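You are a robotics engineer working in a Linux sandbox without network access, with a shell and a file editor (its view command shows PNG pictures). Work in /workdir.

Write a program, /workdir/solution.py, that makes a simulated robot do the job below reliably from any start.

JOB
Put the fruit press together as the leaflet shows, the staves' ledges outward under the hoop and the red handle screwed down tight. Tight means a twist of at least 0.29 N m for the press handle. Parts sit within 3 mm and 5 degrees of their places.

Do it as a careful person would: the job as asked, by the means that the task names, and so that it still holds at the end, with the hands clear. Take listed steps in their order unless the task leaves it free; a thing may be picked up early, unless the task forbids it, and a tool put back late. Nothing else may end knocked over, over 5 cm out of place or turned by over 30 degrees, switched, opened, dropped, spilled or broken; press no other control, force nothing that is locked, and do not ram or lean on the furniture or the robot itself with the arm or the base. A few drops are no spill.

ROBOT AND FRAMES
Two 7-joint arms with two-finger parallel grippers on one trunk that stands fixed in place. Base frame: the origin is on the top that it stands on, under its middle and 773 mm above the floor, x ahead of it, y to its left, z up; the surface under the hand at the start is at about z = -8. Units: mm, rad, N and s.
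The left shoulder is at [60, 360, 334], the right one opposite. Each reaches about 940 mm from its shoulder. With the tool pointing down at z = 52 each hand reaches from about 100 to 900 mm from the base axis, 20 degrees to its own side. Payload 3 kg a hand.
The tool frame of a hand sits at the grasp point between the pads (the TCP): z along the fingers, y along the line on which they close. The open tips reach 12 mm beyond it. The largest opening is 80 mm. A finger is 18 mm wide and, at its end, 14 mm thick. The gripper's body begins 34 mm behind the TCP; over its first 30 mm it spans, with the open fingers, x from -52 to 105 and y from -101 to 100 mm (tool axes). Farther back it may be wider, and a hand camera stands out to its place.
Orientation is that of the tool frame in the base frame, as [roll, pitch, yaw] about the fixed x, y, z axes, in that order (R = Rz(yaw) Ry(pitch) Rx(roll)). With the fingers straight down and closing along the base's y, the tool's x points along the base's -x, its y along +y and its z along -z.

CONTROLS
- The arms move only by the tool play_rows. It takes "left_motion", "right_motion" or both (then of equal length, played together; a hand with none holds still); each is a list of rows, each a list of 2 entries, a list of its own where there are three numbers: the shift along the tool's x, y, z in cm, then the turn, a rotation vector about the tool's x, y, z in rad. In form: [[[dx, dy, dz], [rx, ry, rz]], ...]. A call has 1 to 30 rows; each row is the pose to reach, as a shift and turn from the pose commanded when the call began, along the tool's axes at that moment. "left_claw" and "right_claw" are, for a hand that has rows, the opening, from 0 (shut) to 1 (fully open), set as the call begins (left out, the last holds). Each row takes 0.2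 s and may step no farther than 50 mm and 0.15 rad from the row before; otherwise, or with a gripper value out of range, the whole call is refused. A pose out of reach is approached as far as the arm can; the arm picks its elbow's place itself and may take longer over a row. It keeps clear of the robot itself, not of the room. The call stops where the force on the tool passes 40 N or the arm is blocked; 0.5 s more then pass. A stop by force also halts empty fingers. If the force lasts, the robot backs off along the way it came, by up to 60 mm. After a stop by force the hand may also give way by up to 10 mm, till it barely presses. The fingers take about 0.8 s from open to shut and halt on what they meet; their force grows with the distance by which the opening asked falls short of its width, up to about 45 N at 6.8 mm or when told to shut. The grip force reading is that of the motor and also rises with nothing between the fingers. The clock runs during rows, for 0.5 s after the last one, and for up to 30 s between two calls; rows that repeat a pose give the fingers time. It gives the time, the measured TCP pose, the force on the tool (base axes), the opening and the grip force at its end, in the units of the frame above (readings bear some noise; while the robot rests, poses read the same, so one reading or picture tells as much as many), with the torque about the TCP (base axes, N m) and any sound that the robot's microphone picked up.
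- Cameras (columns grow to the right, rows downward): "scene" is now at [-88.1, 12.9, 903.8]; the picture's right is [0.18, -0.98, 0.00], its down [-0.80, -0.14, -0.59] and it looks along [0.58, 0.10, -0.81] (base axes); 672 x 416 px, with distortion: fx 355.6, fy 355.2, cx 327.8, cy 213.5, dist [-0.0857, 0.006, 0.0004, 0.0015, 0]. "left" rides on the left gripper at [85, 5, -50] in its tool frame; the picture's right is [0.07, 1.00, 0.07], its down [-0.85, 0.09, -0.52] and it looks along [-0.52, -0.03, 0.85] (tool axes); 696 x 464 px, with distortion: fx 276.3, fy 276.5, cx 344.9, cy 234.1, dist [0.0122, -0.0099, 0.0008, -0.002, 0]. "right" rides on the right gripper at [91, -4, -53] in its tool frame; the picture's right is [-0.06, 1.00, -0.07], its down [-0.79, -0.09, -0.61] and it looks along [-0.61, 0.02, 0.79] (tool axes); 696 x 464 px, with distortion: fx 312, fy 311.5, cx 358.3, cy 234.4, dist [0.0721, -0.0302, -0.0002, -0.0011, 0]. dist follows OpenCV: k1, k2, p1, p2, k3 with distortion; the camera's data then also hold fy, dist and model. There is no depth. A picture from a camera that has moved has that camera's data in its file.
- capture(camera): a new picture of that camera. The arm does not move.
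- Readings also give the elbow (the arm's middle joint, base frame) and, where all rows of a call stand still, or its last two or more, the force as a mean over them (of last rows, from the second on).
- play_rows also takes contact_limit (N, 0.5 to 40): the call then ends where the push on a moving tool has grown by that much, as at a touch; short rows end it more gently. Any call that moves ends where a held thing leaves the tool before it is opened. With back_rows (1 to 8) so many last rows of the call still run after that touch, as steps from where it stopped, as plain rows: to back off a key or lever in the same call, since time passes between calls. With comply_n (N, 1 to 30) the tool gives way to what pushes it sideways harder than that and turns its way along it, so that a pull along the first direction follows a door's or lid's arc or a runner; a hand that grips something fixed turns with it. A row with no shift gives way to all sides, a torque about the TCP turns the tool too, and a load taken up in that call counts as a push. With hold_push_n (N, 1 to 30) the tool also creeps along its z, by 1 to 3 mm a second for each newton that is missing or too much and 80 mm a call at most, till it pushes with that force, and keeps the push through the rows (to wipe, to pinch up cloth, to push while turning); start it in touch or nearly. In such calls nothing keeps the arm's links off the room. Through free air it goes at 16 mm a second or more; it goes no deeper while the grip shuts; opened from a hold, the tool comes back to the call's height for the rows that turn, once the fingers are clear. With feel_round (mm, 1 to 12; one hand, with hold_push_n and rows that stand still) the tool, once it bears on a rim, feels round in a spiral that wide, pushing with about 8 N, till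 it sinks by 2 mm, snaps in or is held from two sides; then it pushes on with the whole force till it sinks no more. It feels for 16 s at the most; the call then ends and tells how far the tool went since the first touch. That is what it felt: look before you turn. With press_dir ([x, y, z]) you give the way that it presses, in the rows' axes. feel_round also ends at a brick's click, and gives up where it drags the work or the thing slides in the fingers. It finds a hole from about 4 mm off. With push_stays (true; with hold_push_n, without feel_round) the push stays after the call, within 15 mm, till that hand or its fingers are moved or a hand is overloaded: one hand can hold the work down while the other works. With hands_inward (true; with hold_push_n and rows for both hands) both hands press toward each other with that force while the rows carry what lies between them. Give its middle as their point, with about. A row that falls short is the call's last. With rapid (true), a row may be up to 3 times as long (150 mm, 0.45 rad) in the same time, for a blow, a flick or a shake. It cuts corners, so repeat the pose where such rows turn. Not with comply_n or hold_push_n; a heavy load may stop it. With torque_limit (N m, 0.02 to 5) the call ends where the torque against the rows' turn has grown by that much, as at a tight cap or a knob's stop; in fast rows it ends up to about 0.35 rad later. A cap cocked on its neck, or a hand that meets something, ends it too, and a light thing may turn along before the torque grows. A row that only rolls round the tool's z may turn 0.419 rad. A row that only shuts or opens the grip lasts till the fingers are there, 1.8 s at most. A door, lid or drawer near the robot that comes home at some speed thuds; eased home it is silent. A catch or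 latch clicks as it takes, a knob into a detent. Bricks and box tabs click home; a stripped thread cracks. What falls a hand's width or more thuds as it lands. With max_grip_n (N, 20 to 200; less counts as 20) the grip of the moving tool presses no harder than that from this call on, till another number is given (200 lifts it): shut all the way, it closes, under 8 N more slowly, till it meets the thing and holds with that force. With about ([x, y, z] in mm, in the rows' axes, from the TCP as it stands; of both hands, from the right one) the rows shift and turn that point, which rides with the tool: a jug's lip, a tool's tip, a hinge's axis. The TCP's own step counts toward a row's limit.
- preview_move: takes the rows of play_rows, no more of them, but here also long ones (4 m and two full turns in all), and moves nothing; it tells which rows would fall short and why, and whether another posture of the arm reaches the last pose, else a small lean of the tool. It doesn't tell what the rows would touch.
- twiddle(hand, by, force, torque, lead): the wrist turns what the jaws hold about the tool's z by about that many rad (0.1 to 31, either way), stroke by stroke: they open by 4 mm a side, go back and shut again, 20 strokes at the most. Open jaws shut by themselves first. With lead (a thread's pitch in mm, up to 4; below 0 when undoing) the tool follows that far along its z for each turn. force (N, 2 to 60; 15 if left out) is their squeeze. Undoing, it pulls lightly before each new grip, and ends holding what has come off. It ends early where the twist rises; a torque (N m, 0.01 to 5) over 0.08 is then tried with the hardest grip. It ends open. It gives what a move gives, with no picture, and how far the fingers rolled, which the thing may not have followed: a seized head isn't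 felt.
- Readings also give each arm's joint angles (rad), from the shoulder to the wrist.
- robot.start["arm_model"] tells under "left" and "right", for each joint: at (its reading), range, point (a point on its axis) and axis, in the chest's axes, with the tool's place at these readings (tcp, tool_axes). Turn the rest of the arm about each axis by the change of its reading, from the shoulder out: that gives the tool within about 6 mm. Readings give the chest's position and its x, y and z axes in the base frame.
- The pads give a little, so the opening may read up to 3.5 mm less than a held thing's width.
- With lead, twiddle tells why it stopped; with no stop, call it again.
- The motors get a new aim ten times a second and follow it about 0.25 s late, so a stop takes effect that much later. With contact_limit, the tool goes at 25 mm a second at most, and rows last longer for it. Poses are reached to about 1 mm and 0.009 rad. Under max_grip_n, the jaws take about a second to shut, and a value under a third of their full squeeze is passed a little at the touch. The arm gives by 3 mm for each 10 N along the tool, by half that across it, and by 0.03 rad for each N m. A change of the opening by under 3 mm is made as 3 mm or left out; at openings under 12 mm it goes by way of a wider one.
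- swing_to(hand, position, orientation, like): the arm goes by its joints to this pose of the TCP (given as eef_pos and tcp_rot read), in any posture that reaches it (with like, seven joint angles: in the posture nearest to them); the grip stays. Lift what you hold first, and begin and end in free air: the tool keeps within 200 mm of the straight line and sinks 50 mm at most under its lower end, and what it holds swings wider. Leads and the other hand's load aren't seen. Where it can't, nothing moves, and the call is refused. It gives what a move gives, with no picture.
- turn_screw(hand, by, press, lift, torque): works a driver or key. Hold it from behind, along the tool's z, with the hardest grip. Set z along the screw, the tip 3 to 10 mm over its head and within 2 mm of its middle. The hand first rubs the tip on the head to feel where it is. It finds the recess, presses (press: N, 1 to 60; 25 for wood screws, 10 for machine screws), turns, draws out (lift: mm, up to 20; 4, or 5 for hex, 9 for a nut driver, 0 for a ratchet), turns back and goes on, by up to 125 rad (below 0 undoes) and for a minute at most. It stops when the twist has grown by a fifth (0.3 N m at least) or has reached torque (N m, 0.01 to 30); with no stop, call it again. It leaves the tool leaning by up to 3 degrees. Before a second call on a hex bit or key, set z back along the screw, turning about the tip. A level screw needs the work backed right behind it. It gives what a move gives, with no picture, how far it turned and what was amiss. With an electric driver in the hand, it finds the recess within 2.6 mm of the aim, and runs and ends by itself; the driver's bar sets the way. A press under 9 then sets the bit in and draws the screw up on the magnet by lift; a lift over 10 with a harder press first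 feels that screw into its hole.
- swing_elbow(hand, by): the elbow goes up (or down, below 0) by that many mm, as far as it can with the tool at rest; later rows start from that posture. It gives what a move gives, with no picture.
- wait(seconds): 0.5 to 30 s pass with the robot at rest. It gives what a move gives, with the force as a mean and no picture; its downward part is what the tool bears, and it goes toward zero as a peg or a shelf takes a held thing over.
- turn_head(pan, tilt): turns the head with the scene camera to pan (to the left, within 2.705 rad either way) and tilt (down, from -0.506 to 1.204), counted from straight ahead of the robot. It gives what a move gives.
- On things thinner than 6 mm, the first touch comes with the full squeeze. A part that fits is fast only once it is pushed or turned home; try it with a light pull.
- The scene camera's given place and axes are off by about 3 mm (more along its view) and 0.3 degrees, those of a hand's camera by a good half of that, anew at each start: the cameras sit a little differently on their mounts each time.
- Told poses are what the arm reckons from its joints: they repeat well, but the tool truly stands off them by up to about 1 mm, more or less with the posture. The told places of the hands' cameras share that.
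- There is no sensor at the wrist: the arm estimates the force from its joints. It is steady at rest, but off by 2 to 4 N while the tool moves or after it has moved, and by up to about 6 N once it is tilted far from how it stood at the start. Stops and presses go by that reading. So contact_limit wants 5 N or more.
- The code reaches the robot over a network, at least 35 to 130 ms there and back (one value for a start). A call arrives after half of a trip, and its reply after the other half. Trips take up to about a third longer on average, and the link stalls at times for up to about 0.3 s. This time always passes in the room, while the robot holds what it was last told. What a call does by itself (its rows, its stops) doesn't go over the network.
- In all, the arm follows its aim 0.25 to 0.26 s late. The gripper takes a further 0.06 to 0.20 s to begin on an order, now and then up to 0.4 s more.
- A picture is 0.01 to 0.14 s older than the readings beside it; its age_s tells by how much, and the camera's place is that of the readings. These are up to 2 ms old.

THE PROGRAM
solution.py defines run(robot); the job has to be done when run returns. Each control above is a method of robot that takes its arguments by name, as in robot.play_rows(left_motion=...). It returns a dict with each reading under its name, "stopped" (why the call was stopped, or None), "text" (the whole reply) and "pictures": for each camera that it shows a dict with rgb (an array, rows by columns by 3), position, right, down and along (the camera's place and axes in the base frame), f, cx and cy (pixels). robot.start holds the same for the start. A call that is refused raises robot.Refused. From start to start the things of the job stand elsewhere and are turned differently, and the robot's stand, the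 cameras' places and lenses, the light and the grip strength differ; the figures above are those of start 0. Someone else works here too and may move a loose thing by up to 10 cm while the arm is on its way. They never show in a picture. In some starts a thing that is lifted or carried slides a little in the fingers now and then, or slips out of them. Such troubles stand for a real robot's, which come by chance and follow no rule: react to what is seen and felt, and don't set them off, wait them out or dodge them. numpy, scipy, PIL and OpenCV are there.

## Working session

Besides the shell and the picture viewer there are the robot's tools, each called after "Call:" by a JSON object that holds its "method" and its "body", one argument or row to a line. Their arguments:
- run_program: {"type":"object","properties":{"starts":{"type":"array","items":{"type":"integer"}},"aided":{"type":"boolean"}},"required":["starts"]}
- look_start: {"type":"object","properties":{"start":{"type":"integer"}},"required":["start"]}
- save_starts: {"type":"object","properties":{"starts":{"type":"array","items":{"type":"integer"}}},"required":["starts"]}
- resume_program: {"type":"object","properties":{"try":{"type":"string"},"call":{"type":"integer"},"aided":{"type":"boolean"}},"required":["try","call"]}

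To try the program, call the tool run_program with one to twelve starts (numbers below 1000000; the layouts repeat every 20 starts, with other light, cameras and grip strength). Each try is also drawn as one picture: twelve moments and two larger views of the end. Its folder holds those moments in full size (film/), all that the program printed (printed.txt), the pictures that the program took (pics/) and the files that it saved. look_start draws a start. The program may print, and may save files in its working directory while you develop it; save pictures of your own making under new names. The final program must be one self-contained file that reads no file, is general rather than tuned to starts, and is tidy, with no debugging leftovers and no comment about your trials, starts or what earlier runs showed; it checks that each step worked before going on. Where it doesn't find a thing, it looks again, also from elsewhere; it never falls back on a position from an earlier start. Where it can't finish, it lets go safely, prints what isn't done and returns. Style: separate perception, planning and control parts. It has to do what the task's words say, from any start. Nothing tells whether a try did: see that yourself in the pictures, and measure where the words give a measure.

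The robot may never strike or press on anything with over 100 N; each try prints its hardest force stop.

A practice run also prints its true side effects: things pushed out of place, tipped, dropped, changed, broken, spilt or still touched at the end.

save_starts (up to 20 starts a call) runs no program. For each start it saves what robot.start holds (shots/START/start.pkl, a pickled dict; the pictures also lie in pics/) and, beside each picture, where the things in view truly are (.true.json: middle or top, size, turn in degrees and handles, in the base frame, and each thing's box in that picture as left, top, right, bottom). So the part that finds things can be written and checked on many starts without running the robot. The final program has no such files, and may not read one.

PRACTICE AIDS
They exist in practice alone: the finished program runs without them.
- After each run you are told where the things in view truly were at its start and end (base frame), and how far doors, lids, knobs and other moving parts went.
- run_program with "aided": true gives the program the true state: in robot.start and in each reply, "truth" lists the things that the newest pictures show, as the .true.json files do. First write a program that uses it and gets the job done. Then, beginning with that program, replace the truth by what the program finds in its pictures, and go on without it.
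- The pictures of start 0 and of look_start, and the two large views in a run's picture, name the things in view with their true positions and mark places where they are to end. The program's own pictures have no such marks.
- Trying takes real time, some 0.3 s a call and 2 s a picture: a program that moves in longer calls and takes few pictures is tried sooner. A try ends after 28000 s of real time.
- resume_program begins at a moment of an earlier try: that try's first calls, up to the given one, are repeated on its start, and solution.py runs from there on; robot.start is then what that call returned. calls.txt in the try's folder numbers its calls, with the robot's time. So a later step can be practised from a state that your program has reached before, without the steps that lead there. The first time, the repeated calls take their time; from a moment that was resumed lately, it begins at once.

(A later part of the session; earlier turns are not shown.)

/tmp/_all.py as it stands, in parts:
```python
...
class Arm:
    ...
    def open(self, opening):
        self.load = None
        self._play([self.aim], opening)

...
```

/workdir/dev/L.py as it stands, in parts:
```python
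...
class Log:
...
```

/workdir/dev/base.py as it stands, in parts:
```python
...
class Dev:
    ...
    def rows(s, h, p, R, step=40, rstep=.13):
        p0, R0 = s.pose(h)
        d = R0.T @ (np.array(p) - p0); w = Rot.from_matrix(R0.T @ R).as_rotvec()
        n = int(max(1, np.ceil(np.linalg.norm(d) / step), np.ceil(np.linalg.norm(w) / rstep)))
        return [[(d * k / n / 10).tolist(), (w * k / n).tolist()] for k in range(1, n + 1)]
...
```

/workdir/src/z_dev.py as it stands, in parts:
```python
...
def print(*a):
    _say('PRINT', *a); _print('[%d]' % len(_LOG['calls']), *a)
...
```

```bash
cd /workdir; cat src/e_planning.py src/f_control.py
```

```text
# ======================================================================================================
# Planning
# ======================================================================================================

FINGERTIP, WRIST = 12.0, 207.0  # beyond and behind the tool's origin
ARM_LENGTH, WRIST_OFFSET = 705.0, 88.0  # from the shoulder to the sixth joint, and from there to the tool's axis
MAX_LEAN = 0.72
STAVE_LEAN = 0.16  # the hand leans outward so that its connector passes the spindle
WIDE_LEAN = 0.4
LEAST_HOLD = 2.8  # the pads have to cover this much of a thing
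HOVER = 28.0  # the hand takes a last look from this far back
HAND_CORNERS = [(x, side * y, z) for x, y, z in ((-24, 101, -34), (24, 101, -34), (-52, 18, -42), (108, 30, -42))
                for side in (-1, 1)]
PUT_ON_PRESS, PASS_OVER, LAY_DOWN = range(3)  # what a grasp is good for


def assembly_order():
    """The leaflet's steps: each part's shape and its seat in the pan's frame."""
    heights = FLOOR + np.cumsum([0] + [shape.height for shape in (DRAIN, PLATE, BLOCK, BLOCK, WASHER)])
    stack = [(shape, Pose(z * Z)) for shape, z in zip((DRAIN, PLATE, BLOCK, BLOCK, WASHER, HANDLE), heights)]
    staves = [(STAVE, slot_frame(index)) for index in range(3, 3 + SLOTS)]
    hoop = (HOOP, Pose((FLOOR + LEDGE_TOP) * Z, turn(np.pi / 2 * Z)))
    return [stack[0], *staves, hoop, *stack[1:]]


def misfit(part, goal):
    """How far a part is off its place, as a share of what the job allows."""
    return max(norm(part.middle - goal.middle) / 3, part.tilt / np.radians(5)) if part.score > 0.4 else np.inf


def tool_axes(facing, lean=0.0):
    """Fingers down, the camera on the side with this heading, the hand leaning toward that side."""
    return turn(facing * Z) @ turn(lean * Y) @ np.diag([1.0, -1.0, -1.0])


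def facing_of(axes):
    return heading(swing(axes[:, 2], -Z) @ axes[:, 0])


def lean_of(axes):
    return angle_between(axes[:, 2], -Z)


class Grasp:
    """A tool pose, the thing's width and depth between the pads there, and the opening on the way in."""

    def __init__(self, pose, width, depth, opening, purpose, cost):
        self.pose, self.width, self.depth, self.opening = pose, width, depth, opening
        self.purpose, self.cost = purpose, cost

    def backed(self, distance):
        return self.pose.shifted(-distance * self.pose.z)


def top_grasp(thing, facing, lean, spare=16):
    """A hold from which the thing can be put on the press: a hoop's lug, or else the top. The facing
    counts from the thing's x."""
    shape, scale = thing.shape, thing.scale
    if shape is STAVE:
        out, width, depth = 0, 26 * scale, 12.0  # any deeper, the fingertips would land on its neighbours in the pan
    elif shape is HOOP:
        out, width, depth = 74 * scale + FINGERTIP * np.sin(lean), 12 * scale, shape.height * scale - 2
    else:
        _, radius, bottom, top = shape.tubes[-1]
        out, width, depth = 0, 2 * radius * scale, min((top - bottom) * scale - 1.5, 17)
    height = shape.height * scale - depth + FINGERTIP * np.cos(lean) + 9 * abs(np.sin(lean))
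    pose = thing.pose @ Pose(out * level(facing) + height * Z, tool_axes(facing, lean))
    return Grasp(pose, width, depth, width + spare, PUT_ON_PRESS, 5 * abs(lean) + 2 * (abs(lean) > WIDE_LEAN))


def top_grasps(thing):
    between_wings = [end + aside for end in (0, np.pi) for aside in (0, -0.35, 0.35)]
    facings = {STAVE: [0], HOOP: [0, np.pi], HANDLE: between_wings}.get(thing.shape, np.arange(24) * np.pi / 12)
    leans = {STAVE: [STAVE_LEAN, 0.6], HOOP: [0, 0.2]}.get(thing.shape, [0, 0.2, -0.6])
    return [top_grasp(thing, *choice) for choice in itertools.product(facings, [*leans, WIDE_LEAN], (16, 9))]


def righting(tool, held):
    """The turn that the hand's lean allows and from which the held thing settles upright, else on its side,
    else on its head. A fallen stave stays on its side, and the handle is never stood on a wing."""
    sideways = level(heading(held.pose.z)) if held.tilt < 2.4 else -level(heading(tool.z))
    for goal in [sideways] if held.shape is STAVE and held.tilt > 0.6 else [Z, sideways, -Z]:
        turns = [turn(share * rotvec(swing(held.pose.z, goal))) for share in np.linspace(1, 0, 41)]
        rotation = min(turns, key=lambda rotation: max(lean_of(rotation @ tool.R), MAX_LEAN))
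        settles = angle_between(rotation @ held.pose.z, goal) < {HANDLE: 0.5, WASHER: 1.1}.get(held.shape, 0.85)
        if settles and (held.shape is not HANDLE or abs(rotation[2] @ held.pose.x) < 0.45):
            return rotation
    return np.eye(3)


def side_grasps(thing):
    """Other ways to lift a thing that has fallen or stands awkwardly. They all call for a second grasp."""
    if abs(thing.pose.z[2]) < 0.94 and thing.shape is not HANDLE:
        facings = heading(thing.pose.z) + np.array([0, np.pi])
    else:
        facings = heading(thing.pose.x) + np.arange(4) * np.pi / 2
    places = np.linspace(0, thing.shape.height, int(thing.shape.height / 10) + 3)[1:-1]
    for facing, lean, along in itertools.product(facings, np.linspace(-0.66, 0.66, 7), places):
        axes = tool_axes(facing, lean)
        pose = Pose(thing.world(along * Z) - 3 * axes[:, 2], axes)
        points = pose.local(thing.cloud)
        _, across, down = points[(np.abs(points[:, 0]) < 10) & (points[:, 2] < FINGERTIP + 2)].T
        if not len(across) or np.ptp(across) > 68:
            continue
        middle, width = (across.min() + across.max()) / 2, np.ptp(across)
        depth = FINGERTIP - max(down[side * (across - middle) > width / 2 - 2].min() for side in (-1, 1))
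        if thing.shape is not STAVE:
            purpose, cost = LAY_DOWN, 15 + 8 * angle_between(righting(pose, thing) @ thing.pose.z, Z)
        elif 15 < along < 45 and pose.x @ thing.pose.z < -0.75 and pose.z @ thing.pose.z > -0.2:
            purpose, cost = PASS_OVER, 12 + abs(along - 41) / 15  # the top sticks out, away from the camera
        else:
            purpose, cost = LAY_DOWN, 17 + abs(along - 41) / 15
        for spare in (16, 8):
            yield Grasp(pose.shifted(middle * pose.y), width, depth, width + spare, purpose, cost + 2 * abs(lean))


def ledge_grasps(stave):
    """Holds on the ledge of a stave that lies on its back, for which the fingers need no room beside it."""
    place = stave.world((4.4, 0, 56)) + (FINGERTIP + 0.7) * stave.pose.x
    for end in (-1, 1):
        yield Grasp(Pose(place, stave.pose.R @ np.transpose([end * Y, -end * Z, -X])), 7, 4.2, 21, LAY_DOWN, 19)


def clearance(tool, opening, points):
    """The least distance between the open hand and those of the points that its fingertips pass."""
    points = tool.local(points)
    return hand_shape(opening).distance(points[points[:, 2] < FINGERTIP + 0.5]).min(initial=50)


def landing(grasp, points, table):
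    """How far short of the grasp the fingertips have to stay to keep off the points and the table."""
    x, y, z = grasp.pose.local(points).T
    outer = grasp.opening / 2 + 14
    below = z[(np.abs(x) < 11) & (np.abs(y) > grasp.width / 2) & (np.abs(y) < outer + 2)]
    tips = grasp.pose(list(itertools.product((-9, 9), (-outer, outer), [FINGERTIP])))
    return max(0, FINGERTIP + 1 - below.min(initial=np.inf), table + 1 - tips[:, 2].min())


def arm_line(tool, shoulder):
    """The way from the shoulder to the sixth joint, along and across the tool's axis."""
    x, y, z = tool.local(shoulder)
    return np.array([-z - WRIST, np.hypot(x, y) - WRIST_OFFSET])


def within_reach(tool, shoulder):
    """The pose, drawn toward the shoulder if the arm is too short for it."""
    inward = unit((shoulder - tool(-WRIST * Z)) * (1, 1, 0))
    return tool.shifted(inward * max(0, norm(arm_line(tool, shoulder)) - ARM_LENGTH))


def strain(tool, shoulder):
    """How hard it is on the arm to lift from a pose: first for its reach, then for the turn of its wrist."""
    near = max(0, 315 - apart(tool(-WRIST * Z), shoulder))
    far = max(norm(arm_line(tool.shifted(lift * Z), shoulder)) for lift in (0, 250 - tool.p[2])) + 15 - ARM_LENGTH
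    bent_back = max(0, 0.95 - heading(arm_line(tool, shoulder)))
    side = np.sign(shoulder[1])
    across = max(0, 300 - tool.p[0] - side * tool.p[1])  # the forearm would come down on the leaflet
    return (near + across) / 8 + max(0, far) ** 2 / 20 + 50 * bent_back, abs(wrap(facing_of(tool.R) - 0.6 * side))


def points_near(things, place, radius):
    points = np.concatenate([thing.cloud for thing in things])
    return points[apart(points, place) < radius]


def best_grasp(thing, obstacles, table, shoulder, failed):
    """The grasp that is deep, clear of other things, easy on the arm and unlike the tool poses that failed.
    Its cost is infinite if the hand cannot get at the thing."""
    others = points_near(obstacles, thing.middle, 240)

    def priced(grasp):
        short, spare = landing(grasp, others, table), grasp.depth - LEAST_HOLD - 1
        pose = grasp.pose = grasp.backed(min(short, spare))
        grasp.depth -= min(short, spare)
        points = others if grasp.purpose == PUT_ON_PRESS else np.concatenate([others, thing.cloud])
        room = clearance(pose, grasp.opening, points)
        possible = (lean_of(pose.R) < MAX_LEAN and pose(HAND_CORNERS)[:, 2].min() > table + 8 and room > -5
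                    and clearance(grasp.backed(HOVER), grasp.opening, points) > 1)
        tried = sum(cost * (pose.y @ other.y) ** 2 for other, cost in failed.items() if norm(pose.p - other.p) < 12)
        awkward = np.dot(strain(pose, shoulder), (1, 1) if grasp.purpose == PUT_ON_PRESS else (0.4, 0.2))
        grasp.cost += 0.15 * max(0, 7 - room) ** 2 + 0.5 * max(0, 8 - grasp.depth) + 25 * (short > spare + 1)
        grasp.cost += awkward + 8 * abs(pose.y[2]) + tried
        grasp.cost += 0.1 * (grasp.width - grasp.opening) if possible else np.inf
        return grasp

    grasps = [priced(grasp) for grasp in top_grasps(thing)]
    if min(grasp.cost for grasp in grasps) > 11:
        grasps += map(priced, [*side_grasps(thing), *(ledge_grasps(thing) if thing.shape is STAVE else ())])
    return min(grasps, key=lambda grasp: grasp.cost)


def carried_to(tool, held, seat):
    """The tool pose that brings the held thing to the seat; round things keep their turn."""
    if held.shape in (STAVE, HOOP):
        return seat @ held.pose.inverse() @ tool
    return tool.turned(swing(held.pose.z, seat.z), held.pose.p).shifted(seat.p - held.pose.p)


def way_round(start, goal, post, keep):
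    """Level waypoints from start to goal that stay so far from an upright post."""
    a, b = (start - post) * (1, 1, 0), (goal - post) * (1, 1, 0)
    nearest = a + (b - a) * np.clip(-(a @ (b - a)) / (norm(b - a) ** 2 + 1e-9), 0, 1)
    if norm(nearest) > min(keep, norm(a), norm(b)) - 5:
        return []
    sweep = wrap(heading(b) - heading(a))
    first, last = (np.arccos(min(1.0, keep / norm(end))) for end in (a, b))
    return list(post + keep * level(heading(a) + np.sign(sweep) * np.linspace(first, abs(sweep) - last, 5)))


def resting_place(tool, held, shoulder, pan, points, avoided):
    """The tool pose that sets the held thing down beside the pan, clear of the points."""
    righted, options = righting(tool, held), []
    for facing, x, y in itertools.product((0.1, np.pi / 2), range(0, 131, 26), range(-140, 341, 20)):
        spot = pan.pose.p + (x, y, MAT.height)
        rotation = turn((facing * np.sign(shoulder[1]) - facing_of(righted @ tool.R)) * Z) @ righted
        placed = held.at(held.pose.turned(rotation, held.middle))
        placed.pose = placed.pose.shifted(spot - (*placed.middle[:2], placed.lowest))
        pose, near = placed.pose @ held.pose.inverse() @ tool, points[apart(points, spot) < 200]
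        room = min(clearance(pose, 50, near), placed.distance(near).min(initial=25))
        worry = 8 * sum(apart(spot, other) < 30 for other in avoided) + apart(spot, tool.p) / 60
        options.append((room - worry - 3 * strain(pose, shoulder)[0], pose))
    return max(options, key=lambda option: option[0])[1]


def pressing_pose(goal):
    """The tool pose and the opening at which the fingertips rest on a part that is home."""
    if goal.shape is STAVE:
        return Pose(goal.top + FINGERTIP * Z, goal.pose.R @ tool_axes(0, STAVE_LEAN)), 0
    return Pose(goal.top + FINGERTIP * Z, tool_axes(0)), 16


# ======================================================================================================
# Control
# ======================================================================================================

class Trouble(Exception):
    """A step did not work out as planned."""


class Slip(Trouble):
    """The held thing has left the fingers."""


class Missed(Trouble):
    """A thing is not where it was thought to lie."""


class OutOfReach(Trouble):
    """The hand fell short of a pose without meeting anything."""


def steps_between(a, b, stride, twist=0.14):
    """Evenly spaced poses after a and up to b."""
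    rotation = rotvec(a.R.T @ b.R)
    count = int(max(1, np.ceil(norm(b.p - a.p) / stride - 1e-6), np.ceil(norm(rotation) / twist - 1e-6)))
    return [Pose(a.p + (b.p - a.p) * t, a.R @ turn(rotation * t)) for t in np.arange(1, count + 1) / count]


class Arm:
    """One arm with its gripper and camera."""

    def __init__(self, robot, name):
        self.robot, self.name = robot, name
        self.side = 1 if name == "left" else -1
        self.shoulder = np.array([60.0, 360.0 * self.side, 334.0])
        self._read(robot.start)
        self.aim = self.pose  # the pose last commanded, from which rows are counted
        self.load, self.load_width = None, 0.0  # the held thing, in the tool frame
        self.wary = False  # whether it feels its way down
        self.hurdle = np.zeros((0, 3))  # points that the hand has to pass above
        self.mount_error = Pose()
        self.mount = self.pose.inverse() @ View(robot.start["pictures"][name]).pose

    def _read(self, reply):
        def value(key):
            return np.array(reply[f"{self.name}_{key}"], float)
        self.pose = Pose(value("eef_pos"), Rotation.from_euler("xyz", value("tcp_rot")).as_matrix())
        self.twist, self.joints, self.width = value("torque")[2], value("joint angles"), float(value("width"))

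    def _play(self, poses, opening=None, **options):
        rows = [self.aim.inverse() @ pose for pose in poses]
        options[f"{self.name}_motion"] = [[(row.p / 10).tolist(), rotvec(row.R).tolist()] for row in rows]
        if opening is not None:
            options[f"{self.name}_claw"] = float(np.clip(opening / 80, 0, 1))
        reply = self.robot.play_rows(**options)
        self._read(reply)
        self.aim = self.pose if reply["stopped"] or "out of reach" in reply["text"] else poses[-1]
        if self.load and self.width < min(0.6 * self.load_width, 5):
            self.load = None
            raise Slip("it slipped out of the fingers")
        return reply["stopped"]

    # ---- moving

    def is_at(self, pose, distance, angle):
        return norm(self.pose.p - pose.p) < distance and norm(rotvec(self.pose.R.T @ pose.R)) < angle

    def _follow(self, poses, opening=None):
        """Moves through free air along closely spaced poses."""
        poses = [step for a, b in zip([self.aim, *poses], poses) for step in steps_between(a, b, 45)]
        while poses:
            poses = steps_between(self.aim, poses[0], 45) + poses[1:]
            part, poses = poses[:20], poses[20:]
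            stopped = self._play(part, opening)
            if stopped:
                self._play([self.aim] * 2)  # fingers that have lost their load are shut by then
                raise Trouble(f"the {self.name} arm was stopped: {stopped}")
            if not self.is_at(part[-1], 25, 0.25):
                self.aim = self.pose
                raise OutOfReach(f"the {self.name} arm does not reach that far")

    def move(self, goal, stride=25.0):
        """A straight move through free air."""
        for _ in range(3):
            self._follow(steps_between(self.aim, goal, stride) + [goal])
            if self.is_at(goal, 1.6, 0.02):
                return
            self.aim = self.pose
        raise OutOfReach(f"the {self.name} hand does not get to its goal")

    def touch(self, goal, force=6.0, stride=3.0):
        """A slow straight move that ends where it meets something. Tells how far it fell short."""
        way = goal.p - self.aim.p
        self._play(steps_between(self.aim, goal, max(stride, norm(way) / 28)) + [goal], contact_limit=force)
        return (goal.p - self.pose.p) @ unit(way)

    def bear_down(self, depth, opening=None):
        """Aims so far below where the hand is, so that it presses on what it grips like a spring."""
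        goal = self.aim.shifted((self.pose.p[2] - depth - self.aim.p[2]) * Z)
        self._play(steps_between(self.aim, goal, 2) + [goal], opening)

    def rise(self, height):
        if self.pose.p[2] < height - 2:
            poses = steps_between(self.aim, self.aim.shifted((height - self.aim.p[2]) * Z), 20)
            self._follow([within_reach(pose, self.shoulder) for pose in poses])

    def _easiest_facing(self, place):
        """The facing at which the wrist is in the middle of its range."""
        return heading(place - self.shoulder) + self.side * 0.75 * np.pi

    def travel(self, goal, height, via=(), opening=None):
        """Up to a safe height, across and down to the goal, turning the way that the wrist allows."""
        start = self.aim
        guess = heading(start.p - self.shoulder) + self.side * (np.pi + self.joints[6])
        first = guess + wrap(facing_of(start.R) - guess)
        last = self._easiest_facing(goal.p) + wrap(facing_of(goal.R) - self._easiest_facing(goal.p))
        leans = [rotvec(tool_axes(a).T @ pose.R) for a, pose in ((first, start), (last, goal))]
        corners = np.array([start.p, *via, goal.p])
        track = np.linspace(corners[:-1], corners[1:], 20).reshape(-1, 3)
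        highest = self.hurdle[apart(self.hurdle[:, None], track).min(1) < 130, 2].max(initial=height)
        corners[:, 2] = np.maximum(corners[:, 2], highest + 100 * max(0, norm(leans).max() - 0.3))
        gone = np.r_[0, np.cumsum(norm(np.diff(corners, axis=0)) + 1e-6)]
        count = int(max(gone[-1] / 40, (abs(last - first) + norm(leans[1] - leans[0])) / 0.138)) + 1
        poses = steps_between(start, Pose(corners[0], start.R), 25)
        for t in np.arange(count + 1) / count:
            axes = tool_axes(first + (last - first) * t) @ turn(leans[0] + (leans[1] - leans[0]) * t)
            poses.append(Pose([np.interp(t * gone[-1], gone, column) for column in corners.T], axes))
        self._follow([within_reach(pose, self.shoulder) for pose in poses + poses[-1:]], opening)
        if self.wary and goal.p[2] < height - 20 and self.touch(goal, 9, 10) > 8:
            raise Trouble("something is in the hand's way")
        self.move(goal)

    def park(self):
        home = Pose((470, 500 * self.side, 330), tool_axes(self.side * np.pi / 2))
        if not self.is_at(home, 20, 0.2):
            self.travel(home, 290)
            self.straighten(290)

    def straighten(self, height):
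        """Brings the elbow back up after it has swung aside, with the hand at least at that height."""
        if abs(self.joints[2]) > 0.7 or abs(self.joints[4]) > 0.9:
            self.rise(height)
            azimuth, easiest = -self.side * heading(self.pose.p - self.shoulder), self._easiest_facing(self.pose.p)
            wrist = self.side * wrap(facing_of(self.pose.R) - easiest) - np.pi / 4
            with contextlib.suppress(self.robot.Refused):
                self._read(self.robot.swing_to(
                    hand=self.name, position=self.pose.p.tolist(), like=[azimuth, -0.2, 0, 2.4, 0, 0.9, wrist],
                    orientation=Rotation.from_matrix(self.pose.R).as_euler("xyz").tolist()))
                self.aim = self.pose

    def roll(self, angle, stride=0.4, **options):
        """Turns about the tool's axis, clockwise from above. Tells how far it got."""
        start = self.aim
        self._play(steps_between(start, start @ Pose(R=turn(angle * Z)), 10, stride), **options)
        return rotvec(start.R.T @ self.aim.R)[2]

    def feel_for_hole(self, radius):
        self._play([self.aim] * 5, hold_push_n=8, feel_round=radius)
        self.aim = self.pose

    # ---- holding

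    @property
    def held(self):
        return self.load.at(self.pose @ self.load.pose)

    @held.setter
    def held(self, thing):
        self.load = thing.at(self.pose.inverse() @ thing.pose)

    def grip(self, thing, grasp):
        """Feels its way to the grasp and shuts the fingers on the thing."""
        if grasp.purpose == PUT_ON_PRESS:
            goal, leeway, least = grasp.pose, min(grasp.depth - LEAST_HOLD, 7), grasp.width - 4.5
        else:
            goal, leeway, least = grasp.backed(-1.5), np.clip(grasp.depth - 1, 4.5, 8), 4
        for narrowed in (False, True):
            self.move(grasp.backed(21))
            if narrowed:
                self.open(grasp.width + 4)
            if self.touch(goal, 7, 3) < leeway:
                break
        else:
            raise Trouble("the fingers met something on their way in")
        self.shut()
        if self.width < 4:
            raise Missed("the fingers shut on nothing")
        if not least < self.width < grasp.width + 2.5:
            raise Trouble(f"the fingers shut to {self.width:.0f} mm, not to {grasp.width:.0f} mm")
        self.held, self.load_width = thing, self.width

    def shut(self):
        self._play([self.aim], 0)

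    def open(self, opening):
        self.load = None
        self._play([self.aim], opening)

    # ---- looking

    def look(self):
        picture = self.robot.capture(camera=self.name)["pictures"][self.name]
        return View(picture, Thing(finger_shape(self.width), self.pose), self.mount_error)

    def look_at(self, target, facing, slant, distance, height):
        """Looks at the target from that side, slant and distance, or from as near to there as the arm gets."""
        sight = self.mount.R @ (0, -0.12, 1)
        axes = tool_axes(facing, slant - np.arctan2(-sight[0], sight[2]))
        place = target + distance * (np.sin(slant) * level(facing) + np.cos(slant) * Z) - axes @ self.mount.p
        wrist = (place - WRIST * axes[:, 2] - self.shoulder) * (1, 1, 0)
        place += unit(wrist) * np.clip(norm(wrist), 315, 720) - wrist
        with contextlib.suppress(OutOfReach):
            self.travel(Pose(place, axes), height, opening=None if self.load else 80)
        return self.look()
```

```bash
cd /workdir/dev; grep -n "PRINT\|INJECT\|STEP\|GRIP" ../runs/036_start108/log.txt | tail -40 | cut -c1-220; cat L.py | head -80; cat exp.py
```

```text
234:[133] STEP 5 stave
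240:[136] GRIP right stave purpose 0 cost -0.3 w 24.2 open 40.2 depth 12.0 at [ 0.    0.   91.37] lean 0.16
263:[149] STEP 6 stave
269:[152] GRIP right stave purpose 0 cost -0.3 w 24.2 open 40.2 depth 12.0 at [ 0.    0.   91.37] lean 0.16
292:[165] STEP 7 stave
298:[168] GRIP right stave purpose 0 cost -0.3 w 24.2 open 40.2 depth 12.0 at [ 0.    0.   91.37] lean 0.16
321:[181] STEP 8 stave
327:[184] GRIP right stave purpose 0 cost -0.3 w 24.2 open 40.2 depth 12.0 at [ 0.    0.   91.37] lean 0.16
350:[197] STEP 9 stave
356:[200] GRIP right stave purpose 0 cost -0.6 w 24.2 open 40.2 depth 12.0 at [ 0.    0.   91.37] lean 0.16
379:[213] STEP 10 stave
385:[216] GRIP right stave purpose 0 cost -0.6 w 24.2 open 40.2 depth 12.0 at [ 0.    0.   91.37] lean 0.16
409:[230] STEP 11 hoop
419:[237] GRIP left hoop purpose 0 cost -1.1 w 11.2 open 27.2 depth 11.0 at [74.   -0.   15.04] lean 0.08
424:[241] INJECT hoop [477.  195.4 189.5]
427:[243] PRINT hoop: it slipped out of the fingers
454:[261] GRIP left hoop purpose 0 cost -1.4 w 11.2 open 27.2 depth 11.1 at [74.   -0.   15.02] lean 0.09
494:[287] GRIP right hoop purpose 0 cost 2.0 w 11.2 open 27.2 depth 11.1 at [-79.01   0.    17.76] lean 0.30
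515:[303] GRIP right hoop purpose 0 cost 2.0 w 11.2 open 27.2 depth 11.1 at [-79.01   0.    17.76] lean 0.39
531:[315] STEP 12 pressing plate
541:[321] GRIP left pressing plate purpose 0 cost -1.5 w 33.1 open 49.1 depth 15.4 at [ 0.   0.  26.3] lean 0.00
559:[332] STEP 13 block
567:[336] GRIP left block purpose 0 cost -1.5 w 45.7 open 61.7 depth 11.5 at [ 0.   0.  14.5] lean 0.00
572:[340] INJECT block [503.3 -53.9 181.7]
575:[342] PRINT block: it slipped out of the fingers
600:[361] GRIP left block purpose 0 cost -1.5 w 45.7 open 61.7 depth 11.5 at [ 0.   0.  14.5] lean 0.00
657:[402] STEP 14 block
783:[466] PRINT block: it is not where it was
826:[491] PRINT block: the hand cannot get at it
871:[519] PRINT block: the left arm does not reach that far
874:[521] PRINT block: the left arm does not reach that far
877:[523] PRINT block: the left arm does not reach that far
880:[525] PRINT block: the left arm does not reach that far
883:[527] PRINT block: the left arm does not reach that far
886:[529] PRINT block: the left arm does not reach that far
889:[531] PRINT block: the left arm does not reach that far
892:[533] PRINT block: the left arm does not reach that far
895:[535] PRINT block: the left arm does not reach that far
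898:[537] PRINT block: the left arm does not reach that far
899:[537] PRINT Stopped: the block failed 12 times. Not done: block, washer, handle
from lib import *
SH={s.name:s for s in (LEAFLET,HOLDER,SLAT,PAN,STAVE,HOOP,HANDLE,DRAIN,PLATE,BLOCK,WASHER)}
def T(t): return Thing(SH[t[0]],Pose(t[1],t[2]),t[3],t[4])
class Log:
    def __init__(s,name):
        s.d=name if '/' in name else '/workdir/runs/%s_start%s'%tuple(name.split('_')); s.name=s.d.split('/')[-1].replace('start',''); s.L=pickle.load(open(s.d+'/log.pkl','rb')); s.calls=s.L['calls']; s.fits=s.L['fits']; s.c={}
    def view(s,n):
        if n not in s.c:
            h,p,R,w,mp,mR=s.L['views'][n]; o=s.calls[n-1][2]; pic=dict(o['pictures'][h]); pic['rgb']=cv2.imread(s.d+'/c%04d.png'%n)[:,:,::-1]
            v=View(pic,Thing(finger_shape(w),Pose(p,R)),Pose(mp,mR)); v.n=n; v.rgb=pic['rgb']; v.tool=Pose(p,R); v.truth=o.get('truth'); v.hand=h
            if len(s.c)>12: s.c.pop(next(iter(s.c)))
            s.c[n]=v
        return s.c[n]
    def truth(s,n): return s.calls[n-1][2].get('truth') or []
def logs(*runs): return [Log(d) for r in runs for d in sorted(glob.glob('/workdir/runs/%s_*'%r),key=lambda d:int(d.split('start')[1])) if os.path.exists(d+'/log.pkl')]
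if __name__=='__main__':
    # L.py scale cols run_start:n[:crop] ...
    sc,cols=float(sys.argv[1]),int(sys.argv[2]); ims=[]
    for a in sys.argv[3:]:
        a=a.split(':'); l=Log(a[0])
        for n in map(int,a[1].split(',')):
            n=min(k for k in l.L['views'] if k>=n); v=l.view(n); F=[f for f in l.fits if n in f[2] and f[0]<=n+6 and (f[4][4]>.42 or not f[1].startswith(('find','fit_ly'))) and f[4][0] in SH]
            crop=None if len(a)<3 or not a[2] else (170,90,530,450) if a[2]=='c' else tuple(map(int,a[2].split(',')))
            P=[T(f[4]).world(v.visible_edges(T(f[4]),[T(b) for b in f[5] if b[0] in SH])[:,0]) for f in F] if len(a)<4 else []
            im=draw(v,P,sc,crop); cv2.putText(im,'%s:%d '%(a[0],n)+' '.join('%s %.2f'%(f[4][0][:3],f[4][4]) for f in F[:6]),(3,13),0,.45,(0,255,0),1); ims.append(im)
    montage(ims,cols)
# exp.py run_start call < snippet   : solution.py that restores the job's state and runs exp(job)
from L import *
import base64
l=Log(sys.argv[1]); n=int(sys.argv[2]); snippet=sys.stdin.read() or 'def exp(job): finish(job)\n'
st={'mount':{}, 'err':{}, 'pan':{}}
for h in ('left','right'):
    o=l.L['start']; p=o['pictures'][h]; tool=Pose(o[h+'_eef_pos'],Rotation.from_euler('xyz',o[h+'_tcp_rot']).as_matrix())
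    m=tool.inverse()@Pose(p['position'],turn(rotvec(np.stack([p['right'],p['down'],p['along']],1)))); st['mount'][h]=(m.p.tolist(),m.R.tolist())
for k,v in l.L['views'].items():
    if k<=n: st['err'][v[0]]=(v[4].tolist(),v[5].tolist())
for f in l.fits:
    if f[0]<=n and f[4][0]=='pan': st['pan']['last']=st['pan'][l.L['views'][f[2][0]][0]]=(f[4][1].tolist(),f[4][2].tolist(),float(f[4][3]))
    if f[0]<=n and f[1]=='fit_held':
        ih=Pose(*l.L['views'][f[2][0]][1:3]).inverse()@T(f[4]).pose; st['ih']=(ih.p.tolist(),ih.R.tolist())
st['done']=[int(x.split()[2]) for x in open(l.d+'/log.txt') if ' STEP ' in x and int(x[1:x.index(']')])<=n][-1]
src=''.join(open(f).read() for f in sorted(glob.glob('/workdir/src/[a-z]_*.py')))
src+='''
_ST=%r
def TR(job,*names):
    v=job.arm.look(); t=_LOG['calls'][-1][2].get('truth') or []
    return [(x['name'].split()[-1],x['centre'],x['tilt'],x['foot_top_z']) for x in t if any(a in x['name'] for a in names)]
_run0=_run
def _run(robot):
    if not robot.start['clock']: return _run0(robot)
    pics={}
    for h in ('left','right'):
        o=robot.start; c=Pose(o[h+'_eef_pos'],Rotation.from_euler('xyz',o[h+'_tcp_rot']).as_matrix())@Pose(*_ST['mount'][h])
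        pics[h]=dict(position=c.p,right=c.x,down=c.y,along=c.z,f=300,cx=0,cy=0,rgb=np.zeros((8,8,3),np.uint8))
    robot.start=dict(robot.start,pictures=pics)
    job=Job(robot)
    for arm in (job.left,job.right):
        if arm.name in _ST['err']: arm.mount_error=Pose(*_ST['err'][arm.name])
        if arm.name in _ST['pan']: p=_ST['pan'][arm.name]; job.table_heights[arm]=p[0][2]
        if robot.start[arm.name+'_finger_force']>10: arm.load_width=arm.width; arm.load=Thing(job.to_do[_ST['done']][0],Pose(*_ST['ih']),p[2]); job.arm=arm
    job.done,job.to_do=job.to_do[:_ST['done']],job.to_do[_ST['done']:]
    p=_ST['pan']['last']; job.pan=Thing(PAN,Pose(p[0],p[1]),p[2])
    exp(job)
'''%st+snippet
open('/workdir/solution.py','w').write(src)
```

```bash
cd /workdir/dev; ./lg 036_108 514 545 260; grep -n "PRINT\|INJECT" ../runs/036_start109/log.txt | cut -c1-200
```

```text
[514] r 2 t=964 [373.6 -258.6 241.2] [3.137 -0.07 -0.105] F [-3.7 -0.7 2.2] Tz 0.03 w 79.9 0.2 q [0.3 -0.6 0.1 2.9 0.0 0.8 -2.7] 
[515] capture right
[515] fit fit_lying block 0.61 [ 246.76 -212.73 102.72] moved [-0.17 -0.16 -1.29] tilt 0.0 yaw 0.0
[515] fit fit_lying block 0.68 [ 246.92 -216.01 102.12] moved [ 0.26 0.16 -0.75] tilt 6.2 yaw -0.1
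[515] fit fit_lying block 0.46 [315.4 -84.5 11.82] moved [-1.76 0.75 1.54] tilt 0.0 yaw -92.1
[515] fit fit_lying block 0.44 [ 179.56 -271.84 14.76] moved [ 0.14 0.45 -0.15] tilt 73.6 yaw 169.1
[516] r 16 t=982 [470.0 -499.6 329.0] [3.138 0.004 -1.571] F [-2.6 1.2 1.0] Tz 0.18 w 79.9 0.1 q [-0.3 -0.3 -0.0 2.4 -0.0 1.0 -1.9] 
[517] r 2 t=983 [470.0 -499.3 329.1] [3.138 0.004 -1.569] F [-2.3 0.9 1.1] Tz 0.18 w 79.9 0.0 q [-0.3 -0.3 -0.0 2.4 -0.0 1.0 -1.9] 
[518] l 20 {left_claw: 0.77} t=988 [282.3 -2.7 288.0] [3.14 0.284 -0.569] F [0.6 2.0 0.8] Tz 0.2 w 61.7 0.0 q [0.6 -0.2 0.4 2.3 0.2 1.2 -2.8] 
[519] l 11 {left_claw: 0.77} t=990 [220.0 -170.2 274.4] [3.136 0.377 -1.285] F [1.5 1.1 3.6] Tz 0.21 w 61.7 0.0 q [0.8 0.3 0.6 1.8 -0.2 1.5 -3.0] 
[519] PRINT block: the left arm does not reach that far
[520] l 1 {left_claw: 0.85} t=991 [219.9 -170.1 274.2] [3.135 0.375 -1.281] F [0.9 2.2 4.0] Tz 0.08 w 67.3 0.1 q [0.8 0.3 0.6 1.8 -0.1 1.5 -3.0] 
[521] l 7 {left_claw: 0.77} t=996 [219.5 -169.7 273.6] [3.135 0.375 -1.281] F [0.4 1.2 0.9] Tz 0.03 w 61.4 0.1 q [0.8 0.3 0.6 1.8 -0.1 1.5 -3.0] 
[521] PRINT block: the left arm does not reach that far
[522] l 1 {left_claw: 0.84} t=997 [219.6 -169.6 273.7] [3.135 0.375 -1.281] F [0.7 1.7 1.3] Tz 0.03 w 67.3 0.1 q [0.8 0.3 0.6 1.8 -0.1 1.5 -3.0] 
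[523] l 7 {left_claw: 0.77} t=1002 [219.6 -169.6 273.6] [3.135 0.377 -1.281] F [0.3 1.4 1.1] Tz 0.04 w 61.4 0.0 q [0.8 0.3 0.6 1.8 -0.1 1.5 -3.0] 
[523] PRINT block: the left arm does not reach that far
[524] l 1 {left_claw: 0.84} t=1002 [219.7 -169.6 273.7] [3.135 0.375 -1.281] F [0.4 1.5 1.3] Tz 0.03 w 67.3 0.1 q [0.8 0.3 0.6 1.8 -0.1 1.5 -3.0] 
[525] l 7 {left_claw: 0.77} t=1007 [219.7 -169.6 273.6] [3.135 0.377 -1.281] F [0.3 1.5 1.0] Tz 0.04 w 61.4 0.1 q [0.8 0.3 0.6 1.8 -0.1 1.5 -3.0] 
[525] PRINT block: the left arm does not reach that far
[526] l 1 {left_claw: 0.84} t=1008 [219.7 -169.6 273.6] [3.135 0.377 -1.281] F [0.4 1.5 1.1] Tz 0.02 w 67.3 0.1 q [0.8 0.3 0.6 1.8 -0.1 1.5 -3.0] 
[527] l 7 {left_claw: 0.77} t=1013 [219.7 -169.6 273.6] [3.135 0.377 -1.281] F [0.3 1.4 1.1] Tz 0.03 w 61.4 0.1 q [0.8 0.3 0.6 1.8 -0.1 1.5 -3.0] 
[527] PRINT block: the left arm does not reach that far
[528] l 1 {left_claw: 0.84} t=1014 [219.7 -169.6 273.6] [3.135 0.377 -1.281] F [0.4 1.5 1.2] Tz 0.03 w 67.3 0.0 q [0.8 0.3 0.6 1.8 -0.1 1.5 -3.0] 
[529] l 7 {left_claw: 0.77} t=1019 [219.7 -169.6 273.5] [3.135 0.377 -1.281] F [0.4 1.3 1.0] Tz 0.03 w 61.4 0.1 q [0.8 0.3 0.6 1.8 -0.1 1.5 -3.0] 
[529] PRINT block: the left arm does not reach that far
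[530] l 1 {left_claw: 0.84} t=1020 [219.7 -169.6 273.5] [3.135 0.377 -1.281] F [0.4 1.4 1.0] Tz 0.04 w 67.3 0.1 q [0.8 0.3 0.6 1.8 -0.1 1.5 -3.0] 
[531] l 7 {left_claw: 0.77} t=1024 [219.7 -169.6 273.5] [3.135 0.377 -1.281] F [0.4 1.3 0.9] Tz 0.04 w 61.1 0.1 q [0.8 0.3 0.6 1.8 -0.1 1.5 -3.0] 
[531] PRINT block: the left arm does not reach that far
[532] l 1 {left_claw: 0.84} t=1025 [219.7 -169.6 273.5] [3.135 0.377 -1.281] F [0.5 1.4 1.1] Tz 0.04 w 67.3 0.1 q [0.8 0.3 0.6 1.8 -0.1 1.5 -3.0] 
[533] l 7 {left_claw: 0.77} t=1030 [219.7 -169.6 273.5] [3.135 0.377 -1.281] F [0.3 1.4 0.8] Tz 0.02 w 61.1 0.1 q [0.8 0.3 0.6 1.8 -0.1 1.4 -3.0] 
[533] PRINT block: the left arm does not reach that far
[534] l 1 {left_claw: 0.84} t=1031 [219.7 -169.6 273.5] [3.135 0.377 -1.281] F [0.4 1.4 1.1] Tz 0.04 w 67.3 0.0 q [0.8 0.3 0.6 1.8 -0.1 1.4 -3.0] 
[535] l 7 {left_claw: 0.77} t=1036 [219.7 -169.6 273.4] [3.135 0.377 -1.281] F [0.2 1.4 0.9] Tz 0.02 w 61.1 0.0 q [0.8 0.3 0.6 1.8 -0.1 1.4 -3.0] 
[535] PRINT block: the left arm does not reach that far
[536] l 1 {left_claw: 0.84} t=1037 [219.7 -169.6 273.4] [3.135 0.375 -1.281] F [0.5 1.6 1.0] Tz 0.03 w 67.3 0.1 q [0.8 0.3 0.6 1.8 -0.1 1.4 -3.0] 
[537] l 7 {left_claw: 0.77} t=1041 [219.7 -169.6 273.4] [3.135 0.375 -1.281] F [0.4 1.5 0.9] Tz 0.03 w 61.1 0.0 q [0.8 0.3 0.6 1.8 -0.1 1.4 -3.0] 
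[537] PRINT block: the left arm does not reach that far
[537] PRINT Stopped: the block failed 12 times. Not done: block washer handle
[538] l 1 {left_claw: 0.89} t=1042 [219.8 -169.6 273.4] [3.135 0.377 -1.281] F [0.8 1.5 1.2] Tz 0.03 w 71.0 0.0 q [0.8 0.3 0.6 1.8 -0.1 1.4 -3.0] 
[539] l 20 t=1043 [219.7 -169.3 278.2] [3.134 0.375 -1.281] F [0.4 1.4 -1.7] Tz -0.08 w 71.3 0.1 q [0.8 0.3 0.6 1.8 -0.1 1.5 -3.0] 
[540] r 1 {ight_claw: 1.0} t=1044 [470.0 -499.3 329.0] [3.138 0.004 -1.569] F [-1.3 1.3 0.8] Tz 0.19 w 79.9 0.0 q [-0.3 -0.3 -0.0 2.4 -0.0 1.0 -1.9] 
59:[30] INJECT drain plate [535.  475.9 103.1]
62:[32] PRINT drain plate: it slipped out of the fingers
319:[190] PRINT stave: it slipped out of the fingers
499:[281] PRINT stave: the right arm does not reach that far
501:[282] PRINT stave: the right arm does not reach that far
503:[283] PRINT stave: the right arm does not reach that far
670:[387] INJECT pressing plate [557.7 351.5  96.3]
673:[389] PRINT pressing plate: it slipped out of the fingers
788:[457] INJECT washer [462.  297.7 183.3]
791:[459] PRINT washer: it slipped out of the fingers
1028:[628] PRINT The press is together and its handle is tight.
```

```bash
cd /workdir/dev; python3 - <<E
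from L import *
l=Log('036_108')
for n in (519,521,539):
    t=l.calls[n-1][2]['text']; print(n,t[:500].replace('\n',' | ')); print(l.calls[n-1][2]['left_elbow'],l.calls[n-1][2]['right_elbow'])
E
./lg 036_109 262 290 230
```

```text
519 clock: 990.0 | left_eef_pos: [220.0, -170.2, 274.4] | left_tcp_rot: [3.136, 0.377, -1.285] | left_contact_force: [1.5, 1.1, 3.6] | left_torque: [-0.33, 0.03, 0.21] | left_width: 61.7 | left_finger_force: 0.0 | left_joint angles: [0.789, 0.344, 0.55, 1.772, -0.15, 1.457, -3.033] | left_elbow: [151.0, 207.1, 608.1] | left hand out of reach, approached as far as the arm can: row 7 (row 7: the arm would meet the other arm; short by 30.0 mm and 0.122 rad) | right_eef_pos: [470.0, -499.4, 329.1] | right_tcp_rot: [3.138, 0.
[151.0, 207.1, 608.1] [32.9, -355.1, 658.8]
521 clock: 995.8 | left_eef_pos: [219.5, -169.7, 273.6] | left_tcp_rot: [3.135, 0.375, -1.281] | left_contact_force: [0.4, 1.2, 0.9] | left_torque: [-0.17, 0.01, 0.03] | left_width: 61.4 | left_finger_force: 0.1 | left_joint angles: [0.787, 0.34, 0.55, 1.777, -0.147, 1.452, -3.032] | left_elbow: [151.1, 208.1, 608.1] | left hand out of reach, approached as far as the arm can: row 3 (row 3: the arm would meet the other arm; short by 30.0 mm and 0.122 rad) | right_eef_pos: [470.0, -499.3, 329.0] | right_tcp_rot: [3.138, 0.
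[151.1, 208.1, 608.1] [32.9, -355.1, 658.8]
539 clock: 1043.1 | left_eef_pos: [219.7, -169.3, 278.2] | left_tcp_rot: [3.134, 0.375, -1.281] | left_contact_force: [0.4, 1.4, -1.7] | left_torque: [-0.05, 0.0, -0.08] | left_width: 71.3 | left_finger_force: 0.1 | left_joint angles: [0.785, 0.337, 0.552, 1.772, -0.143, 1.461, -3.033] | left_elbow: [150.1, 209.0, 609.0] | left hand out of reach, approached as far as the arm can: row 1 (row 1: the arm would meet the other arm; short by 20.0 mm and 0.0 rad) | right_eef_pos: [470.0, -499.3, 329.0] | right_tcp_rot: [3.138, 
[150.1, 209.0, 609.0] [32.9, -355.1, 658.8]
[262] r 8 {act_limit: 7} t=464 [454.7 -109.0 89.0] [3.138 0.159 0.333] F [-1.4 -0.3 0.7] Tz 0.14 w 41.7 0.0 q [0.3 0.3 0.3 2.4 -0.1 0.6 -2.9] 
[263] r 1 {ight_claw: 0.0} t=465 [454.8 -109.1 89.0] [3.138 0.159 0.333] F [-1.4 -0.4 0.8] Tz 0.14 w 24.7 30.0 q [0.3 0.3 0.3 2.4 -0.1 0.6 -2.9] 
[264] r 16 t=469 [586.9 145.2 198.3] [3.136 0.157 0.597] F [1.1 -0.7 0.7] Tz -0.16 w 24.7 29.4 q [0.6 0.9 0.3 1.1 -0.2 1.3 -2.9] 
[265] r 2 t=470 [587.2 144.9 198.5] [3.136 0.157 0.595] F [1.1 -0.7 0.6] Tz -0.12 w 24.7 30.2 q [0.6 0.9 0.3 1.1 -0.2 1.3 -2.9] 
[266] capture right
[266] fit fit_held stave 0.86 [587.06 144.35 108.31] moved [0.15 0.17 0.32] tilt 0.3 yaw 34.5
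[266] fit fit_held stave 0.86 [587.11 144.38 108.38] moved [0.42 0.11 0.5 ] tilt 0.3 yaw 34.5
[266] fit track_pan pan 0.79 [544.87 116.32 -8.37] moved [-0.11 0.1 0. ] tilt 0.0 yaw -20.1
[267] r 6 t=472 [586.7 146.1 116.3] [3.131 0.153 0.586] F [-2.4 -1.2 0.9] Tz 0.12 w 24.7 30.5 q [0.6 1.0 0.3 1.2 -0.2 1.2 -2.9] 
[268] capture right
[268] fit fit_held stave 0.87 [586.91 145.62 26.56] moved [-0.12 -0.04 0.04] tilt 0.1 yaw 34.1
[268] fit fit_held stave 0.87 [586.92 145.61 26.56] moved [-0.1 0.11 0.05] tilt 0.1 yaw 34.2
[268] fit track_pan pan 0.78 [545.08 116.68 -8.37] moved [0.09 0. 0. ] tilt 0.0 yaw -20.1
[269] r 2 t=473 [587.5 145.8 113.3] [3.131 0.155 0.586] F [-1.9 -0.3 0.9] Tz 0.13 w 24.7 29.8 q [0.6 1.0 0.3 1.2 -0.2 1.2 -2.9] 
[270] r 6 {act_limit: 6} t=474 [587.3 145.7 106.8] [3.131 0.153 0.586] F [-1.3 -1.8 2.0] Tz 0.08 w 24.7 29.7 q [0.6 1.0 0.3 1.2 -0.2 1.2 -2.9] 
[271] r 1 {ight_claw: 0.43} t=476 [587.3 145.7 106.8] [3.131 0.153 0.586] F [-1.4 -1.9 2.1] Tz 0.08 w 34.7 0.1 q [0.6 1.0 0.3 1.2 -0.2 1.2 -2.9] 
[272] r 2 t=476 [586.9 145.5 121.4] [3.131 0.153 0.586] F [-1.9 -0.6 0.4] Tz 0.08 w 34.7 0.1 q [0.6 0.9 0.3 1.2 -0.2 1.2 -2.9] 
[273] capture right
[273] fit track_pan pan 0.78 [544.9 116.95 -8.37] moved [ 0.05 -0.03 0. ] tilt 0.0 yaw -20.1
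[273] fit fit_seated stave 0.85 [587.23 145.34 3.89] moved [-0.22 -0.27 -0.26] tilt 0.1 yaw 33.6
[273] fit fit_seated stave 0.85 [587.19 145.27 3.91] moved [-0.45 -0.24 -0.49] tilt 0.2 yaw 33.6
[273] STEP 10 stave
[274] r 15 {ight_claw: 0.52} t=480 [480.1 -169.0 202.3] [-2.784 -0.134 0.258] F [-1.3 -0.8 0.5] Tz -0.04 w 41.7 0.0 q [0.0 -0.1 0.4 2.6 0.7 0.6 -3.6] 
[275] r 11 {act_limit: 9} t=487 [480.5 -168.9 110.0] [-2.784 -0.131 0.258] F [-1.3 -2.2 1.1] Tz -0.16 w 41.7 0.1 q [2.2 -0.5 -2.0 2.6 -0.4 0.2 -2.9] 
[276] r 2 t=488 [480.5 -169.0 110.1] [-2.784 -0.131 0.258] F [-1.3 -2.2 1.1] Tz -0.16 w 41.7 0.0 q [2.2 -0.5 -2.0 2.6 -0.4 0.2 -2.9] 
[277] capture right
[277] fit fit_lying stave 0.85 [ 517.22 -118.36 9.56] moved [ 0.23 -0.18 -0.14] tilt 37.1 yaw 4.9
[277] fit look_closely stave 0.83 [ 517.61 -118.74 10.94] moved [ 0.39 -0.37 1.38] tilt 36.4 yaw 6.0
[277] GRIP right stave purpose 0 cost 4.0 w 25.5 open 41.5 depth 12.0 at [ 0. -0. 92.6] lean 0.38
[278] r 2 t=490 [480.3 -166.1 103.8] [-2.784 -0.131 0.258] F [-1.2 -1.9 1.1] Tz -0.12 w 41.7 0.1 q [2.3 -0.5 -2.1 2.6 -0.4 0.2 -2.9] 
[279] r 8 {act_limit: 7} t=492 [481.3 -158.5 84.2] [-2.784 -0.131 0.258] F [-0.2 -0.7 0.8] Tz -0.03 w 41.7 0.0 q [2.4 -0.5 -2.2 2.6 -0.4 0.2 -2.9] 
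[280] r 1 {ight_claw: 0.0} t=493 [481.3 -158.5 84.1] [-2.784 -0.131 0.258] F [-0.1 -0.7 0.7] Tz -0.04 w 24.5 29.9 q [2.4 -0.5 -2.2 2.6 -0.4 0.2 -2.9] 
[281] r 20 t=497 [588.1 40.0 209.7] [-2.976 0.15 0.794] F [-1.0 -1.8 -0.9] Tz -0.09 w 24.5 29.7 q [2.9 -1.3 -1.7 1.5 -1.1 1.6 -2.8] 
[281] PRINT stave: the right arm does not reach that far
[282] r 13 t=499 [589.1 38.6 236.3] [-2.974 0.146 0.793] F [-0.2 -1.5 0.6] Tz -0.11 w 24.5 30.2 q [2.9 -1.3 -1.6 1.4 -1.1 1.7 -2.7] 
[282] PRINT stave: the right arm does not reach that far
[283] r 12 t=500 [590.0 37.6 248.4] [-2.974 0.148 0.784] F [-1.8 -0.2 -1.0] Tz -0.14 w 24.5 30.1 q [2.9 -1.3 -1.6 1.4 -1.1 1.7 -2.7] 
[283] PRINT stave: the right arm does not reach that far
[284] r 20 t=506 [642.6 36.3 255.4] [-3.117 0.377 -1.328] F [-1.9 -0.9 -0.3] Tz -0.06 w 24.5 30.6 q [2.7 -1.1 -1.7 1.6 -0.9 1.1 -0.8] 
[285] r 3 t=507 [649.0 36.5 255.3] [-3.134 0.403 -1.564] F [-3.2 -1.0 0.2] Tz -0.23 w 24.5 30.0 q [2.7 -1.1 -1.8 1.6 -0.9 1.0 -0.6] 
[286] r 15 {act_limit: 9} t=514 [648.3 37.4 115.6] [-3.134 0.403 -1.562] F [0.0 0.0 0.2] Tz 0.01 w 24.5 29.6 q [2.7 -1.3 -2.0 1.7 -1.1 0.8 -0.6] 
[287] r 2 t=514 [648.3 37.3 115.7] [-3.134 0.403 -1.562] F [0.0 0.0 0.2] Tz 0.01 w 24.5 29.4 q [2.7 -1.3 -2.0 1.7 -1.1 0.8 -0.6] 
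[288] r 18 {act_limit: 5} t=519 [648.4 37.2 82.2] [-3.137 0.403 -1.562] F [-1.9 -1.3 2.6] Tz 0.0 w 24.5 29.7 q [2.8 -1.3 -2.0 1.6 -1.1 0.8 -0.6] row 18 (right hand): the force on the tool changed by as much as was asked; the comma
[289] r 1 {ight_claw: 0.61} t=520 [648.4 37.2 82.2] [-3.137 0.403 -1.564] F [-1.9 -1.4 2.2] Tz 0.01 w 48.5 0.0 q [2.8 -1.3 -2.0 1.6 -1.1 0.8 -0.6] 
[290] r 3 t=521 [648.6 26.0 108.0] [-3.135 0.405 -1.564] F [0.6 -0.9 -1.3] Tz 0.02 w 48.5 0.0 q [2.7 -1.3 -2.0 1.7 -1.1 0.8 -0.6] 
```

```bash
cd /workdir/dev; python3 - <<'E'
import glob,collections,re
C=collections.Counter(); N=0; rows=[]
for d in sorted(glob.glob('/workdir/runs/0*_start*')):
    try: L=open(d+'/log.txt').read().split('\n')
    except: continue
    inj=-99; N+=1; last=''
    for x in L:
        if not x.startswith('['): continue
        try: n=int(x[1:x.index(']')])
        except: continue
        if 'INJECT' in x: inj=n
        if 'play_' in x: last=x
        if 'PRINT' in x and 'slipped out' in x and n-inj>4:
            k=x.split('PRINT ')[1].split(':')[0]; C[k]+=1
            if k!='stave': rows.append((d.split('/')[-1],n,k,re.findall(r'\[[^\]]*\]',last)[1], 'OK' if any('is together' in y for y in L) else '--'))
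print(N,C)
for r in rows: print(*r)
E
```

```text
89 Counter({'stave': 30, 'handle': 3, 'drain plate': 2, 'pressing plate': 2, 'hoop': 2, 'block': 2, 'washer': 1})
014_start3 30 drain plate [579.0, 394.2, 169.6] --
026_start21 308 pressing plate [581.7, 223.3, 105.1] OK
026_start27 597 washer [456.5, 140.3, 177.4] --
027_start47 518 handle [590.8, 510.0, 100.7] --
027_start48 444 handle [568.8, 70.7, 181.1] --
032_start68 45 drain plate [578.8, 367.2, 155.0] --
033_start85 245 hoop [356.5, 451.6, 94.1] OK
033_start86 301 pressing plate [488.0, 233.1, 136.8] OK
033_start88 377 hoop [463.2, 324.3, 187.6] OK
033_start88 485 block [711.1, 167.7, 107.8] OK
033_start89 476 block [621.3, 273.1, 182.9] OK
036_start106 411 handle [592.7, 453.3, 87.5] OK
```

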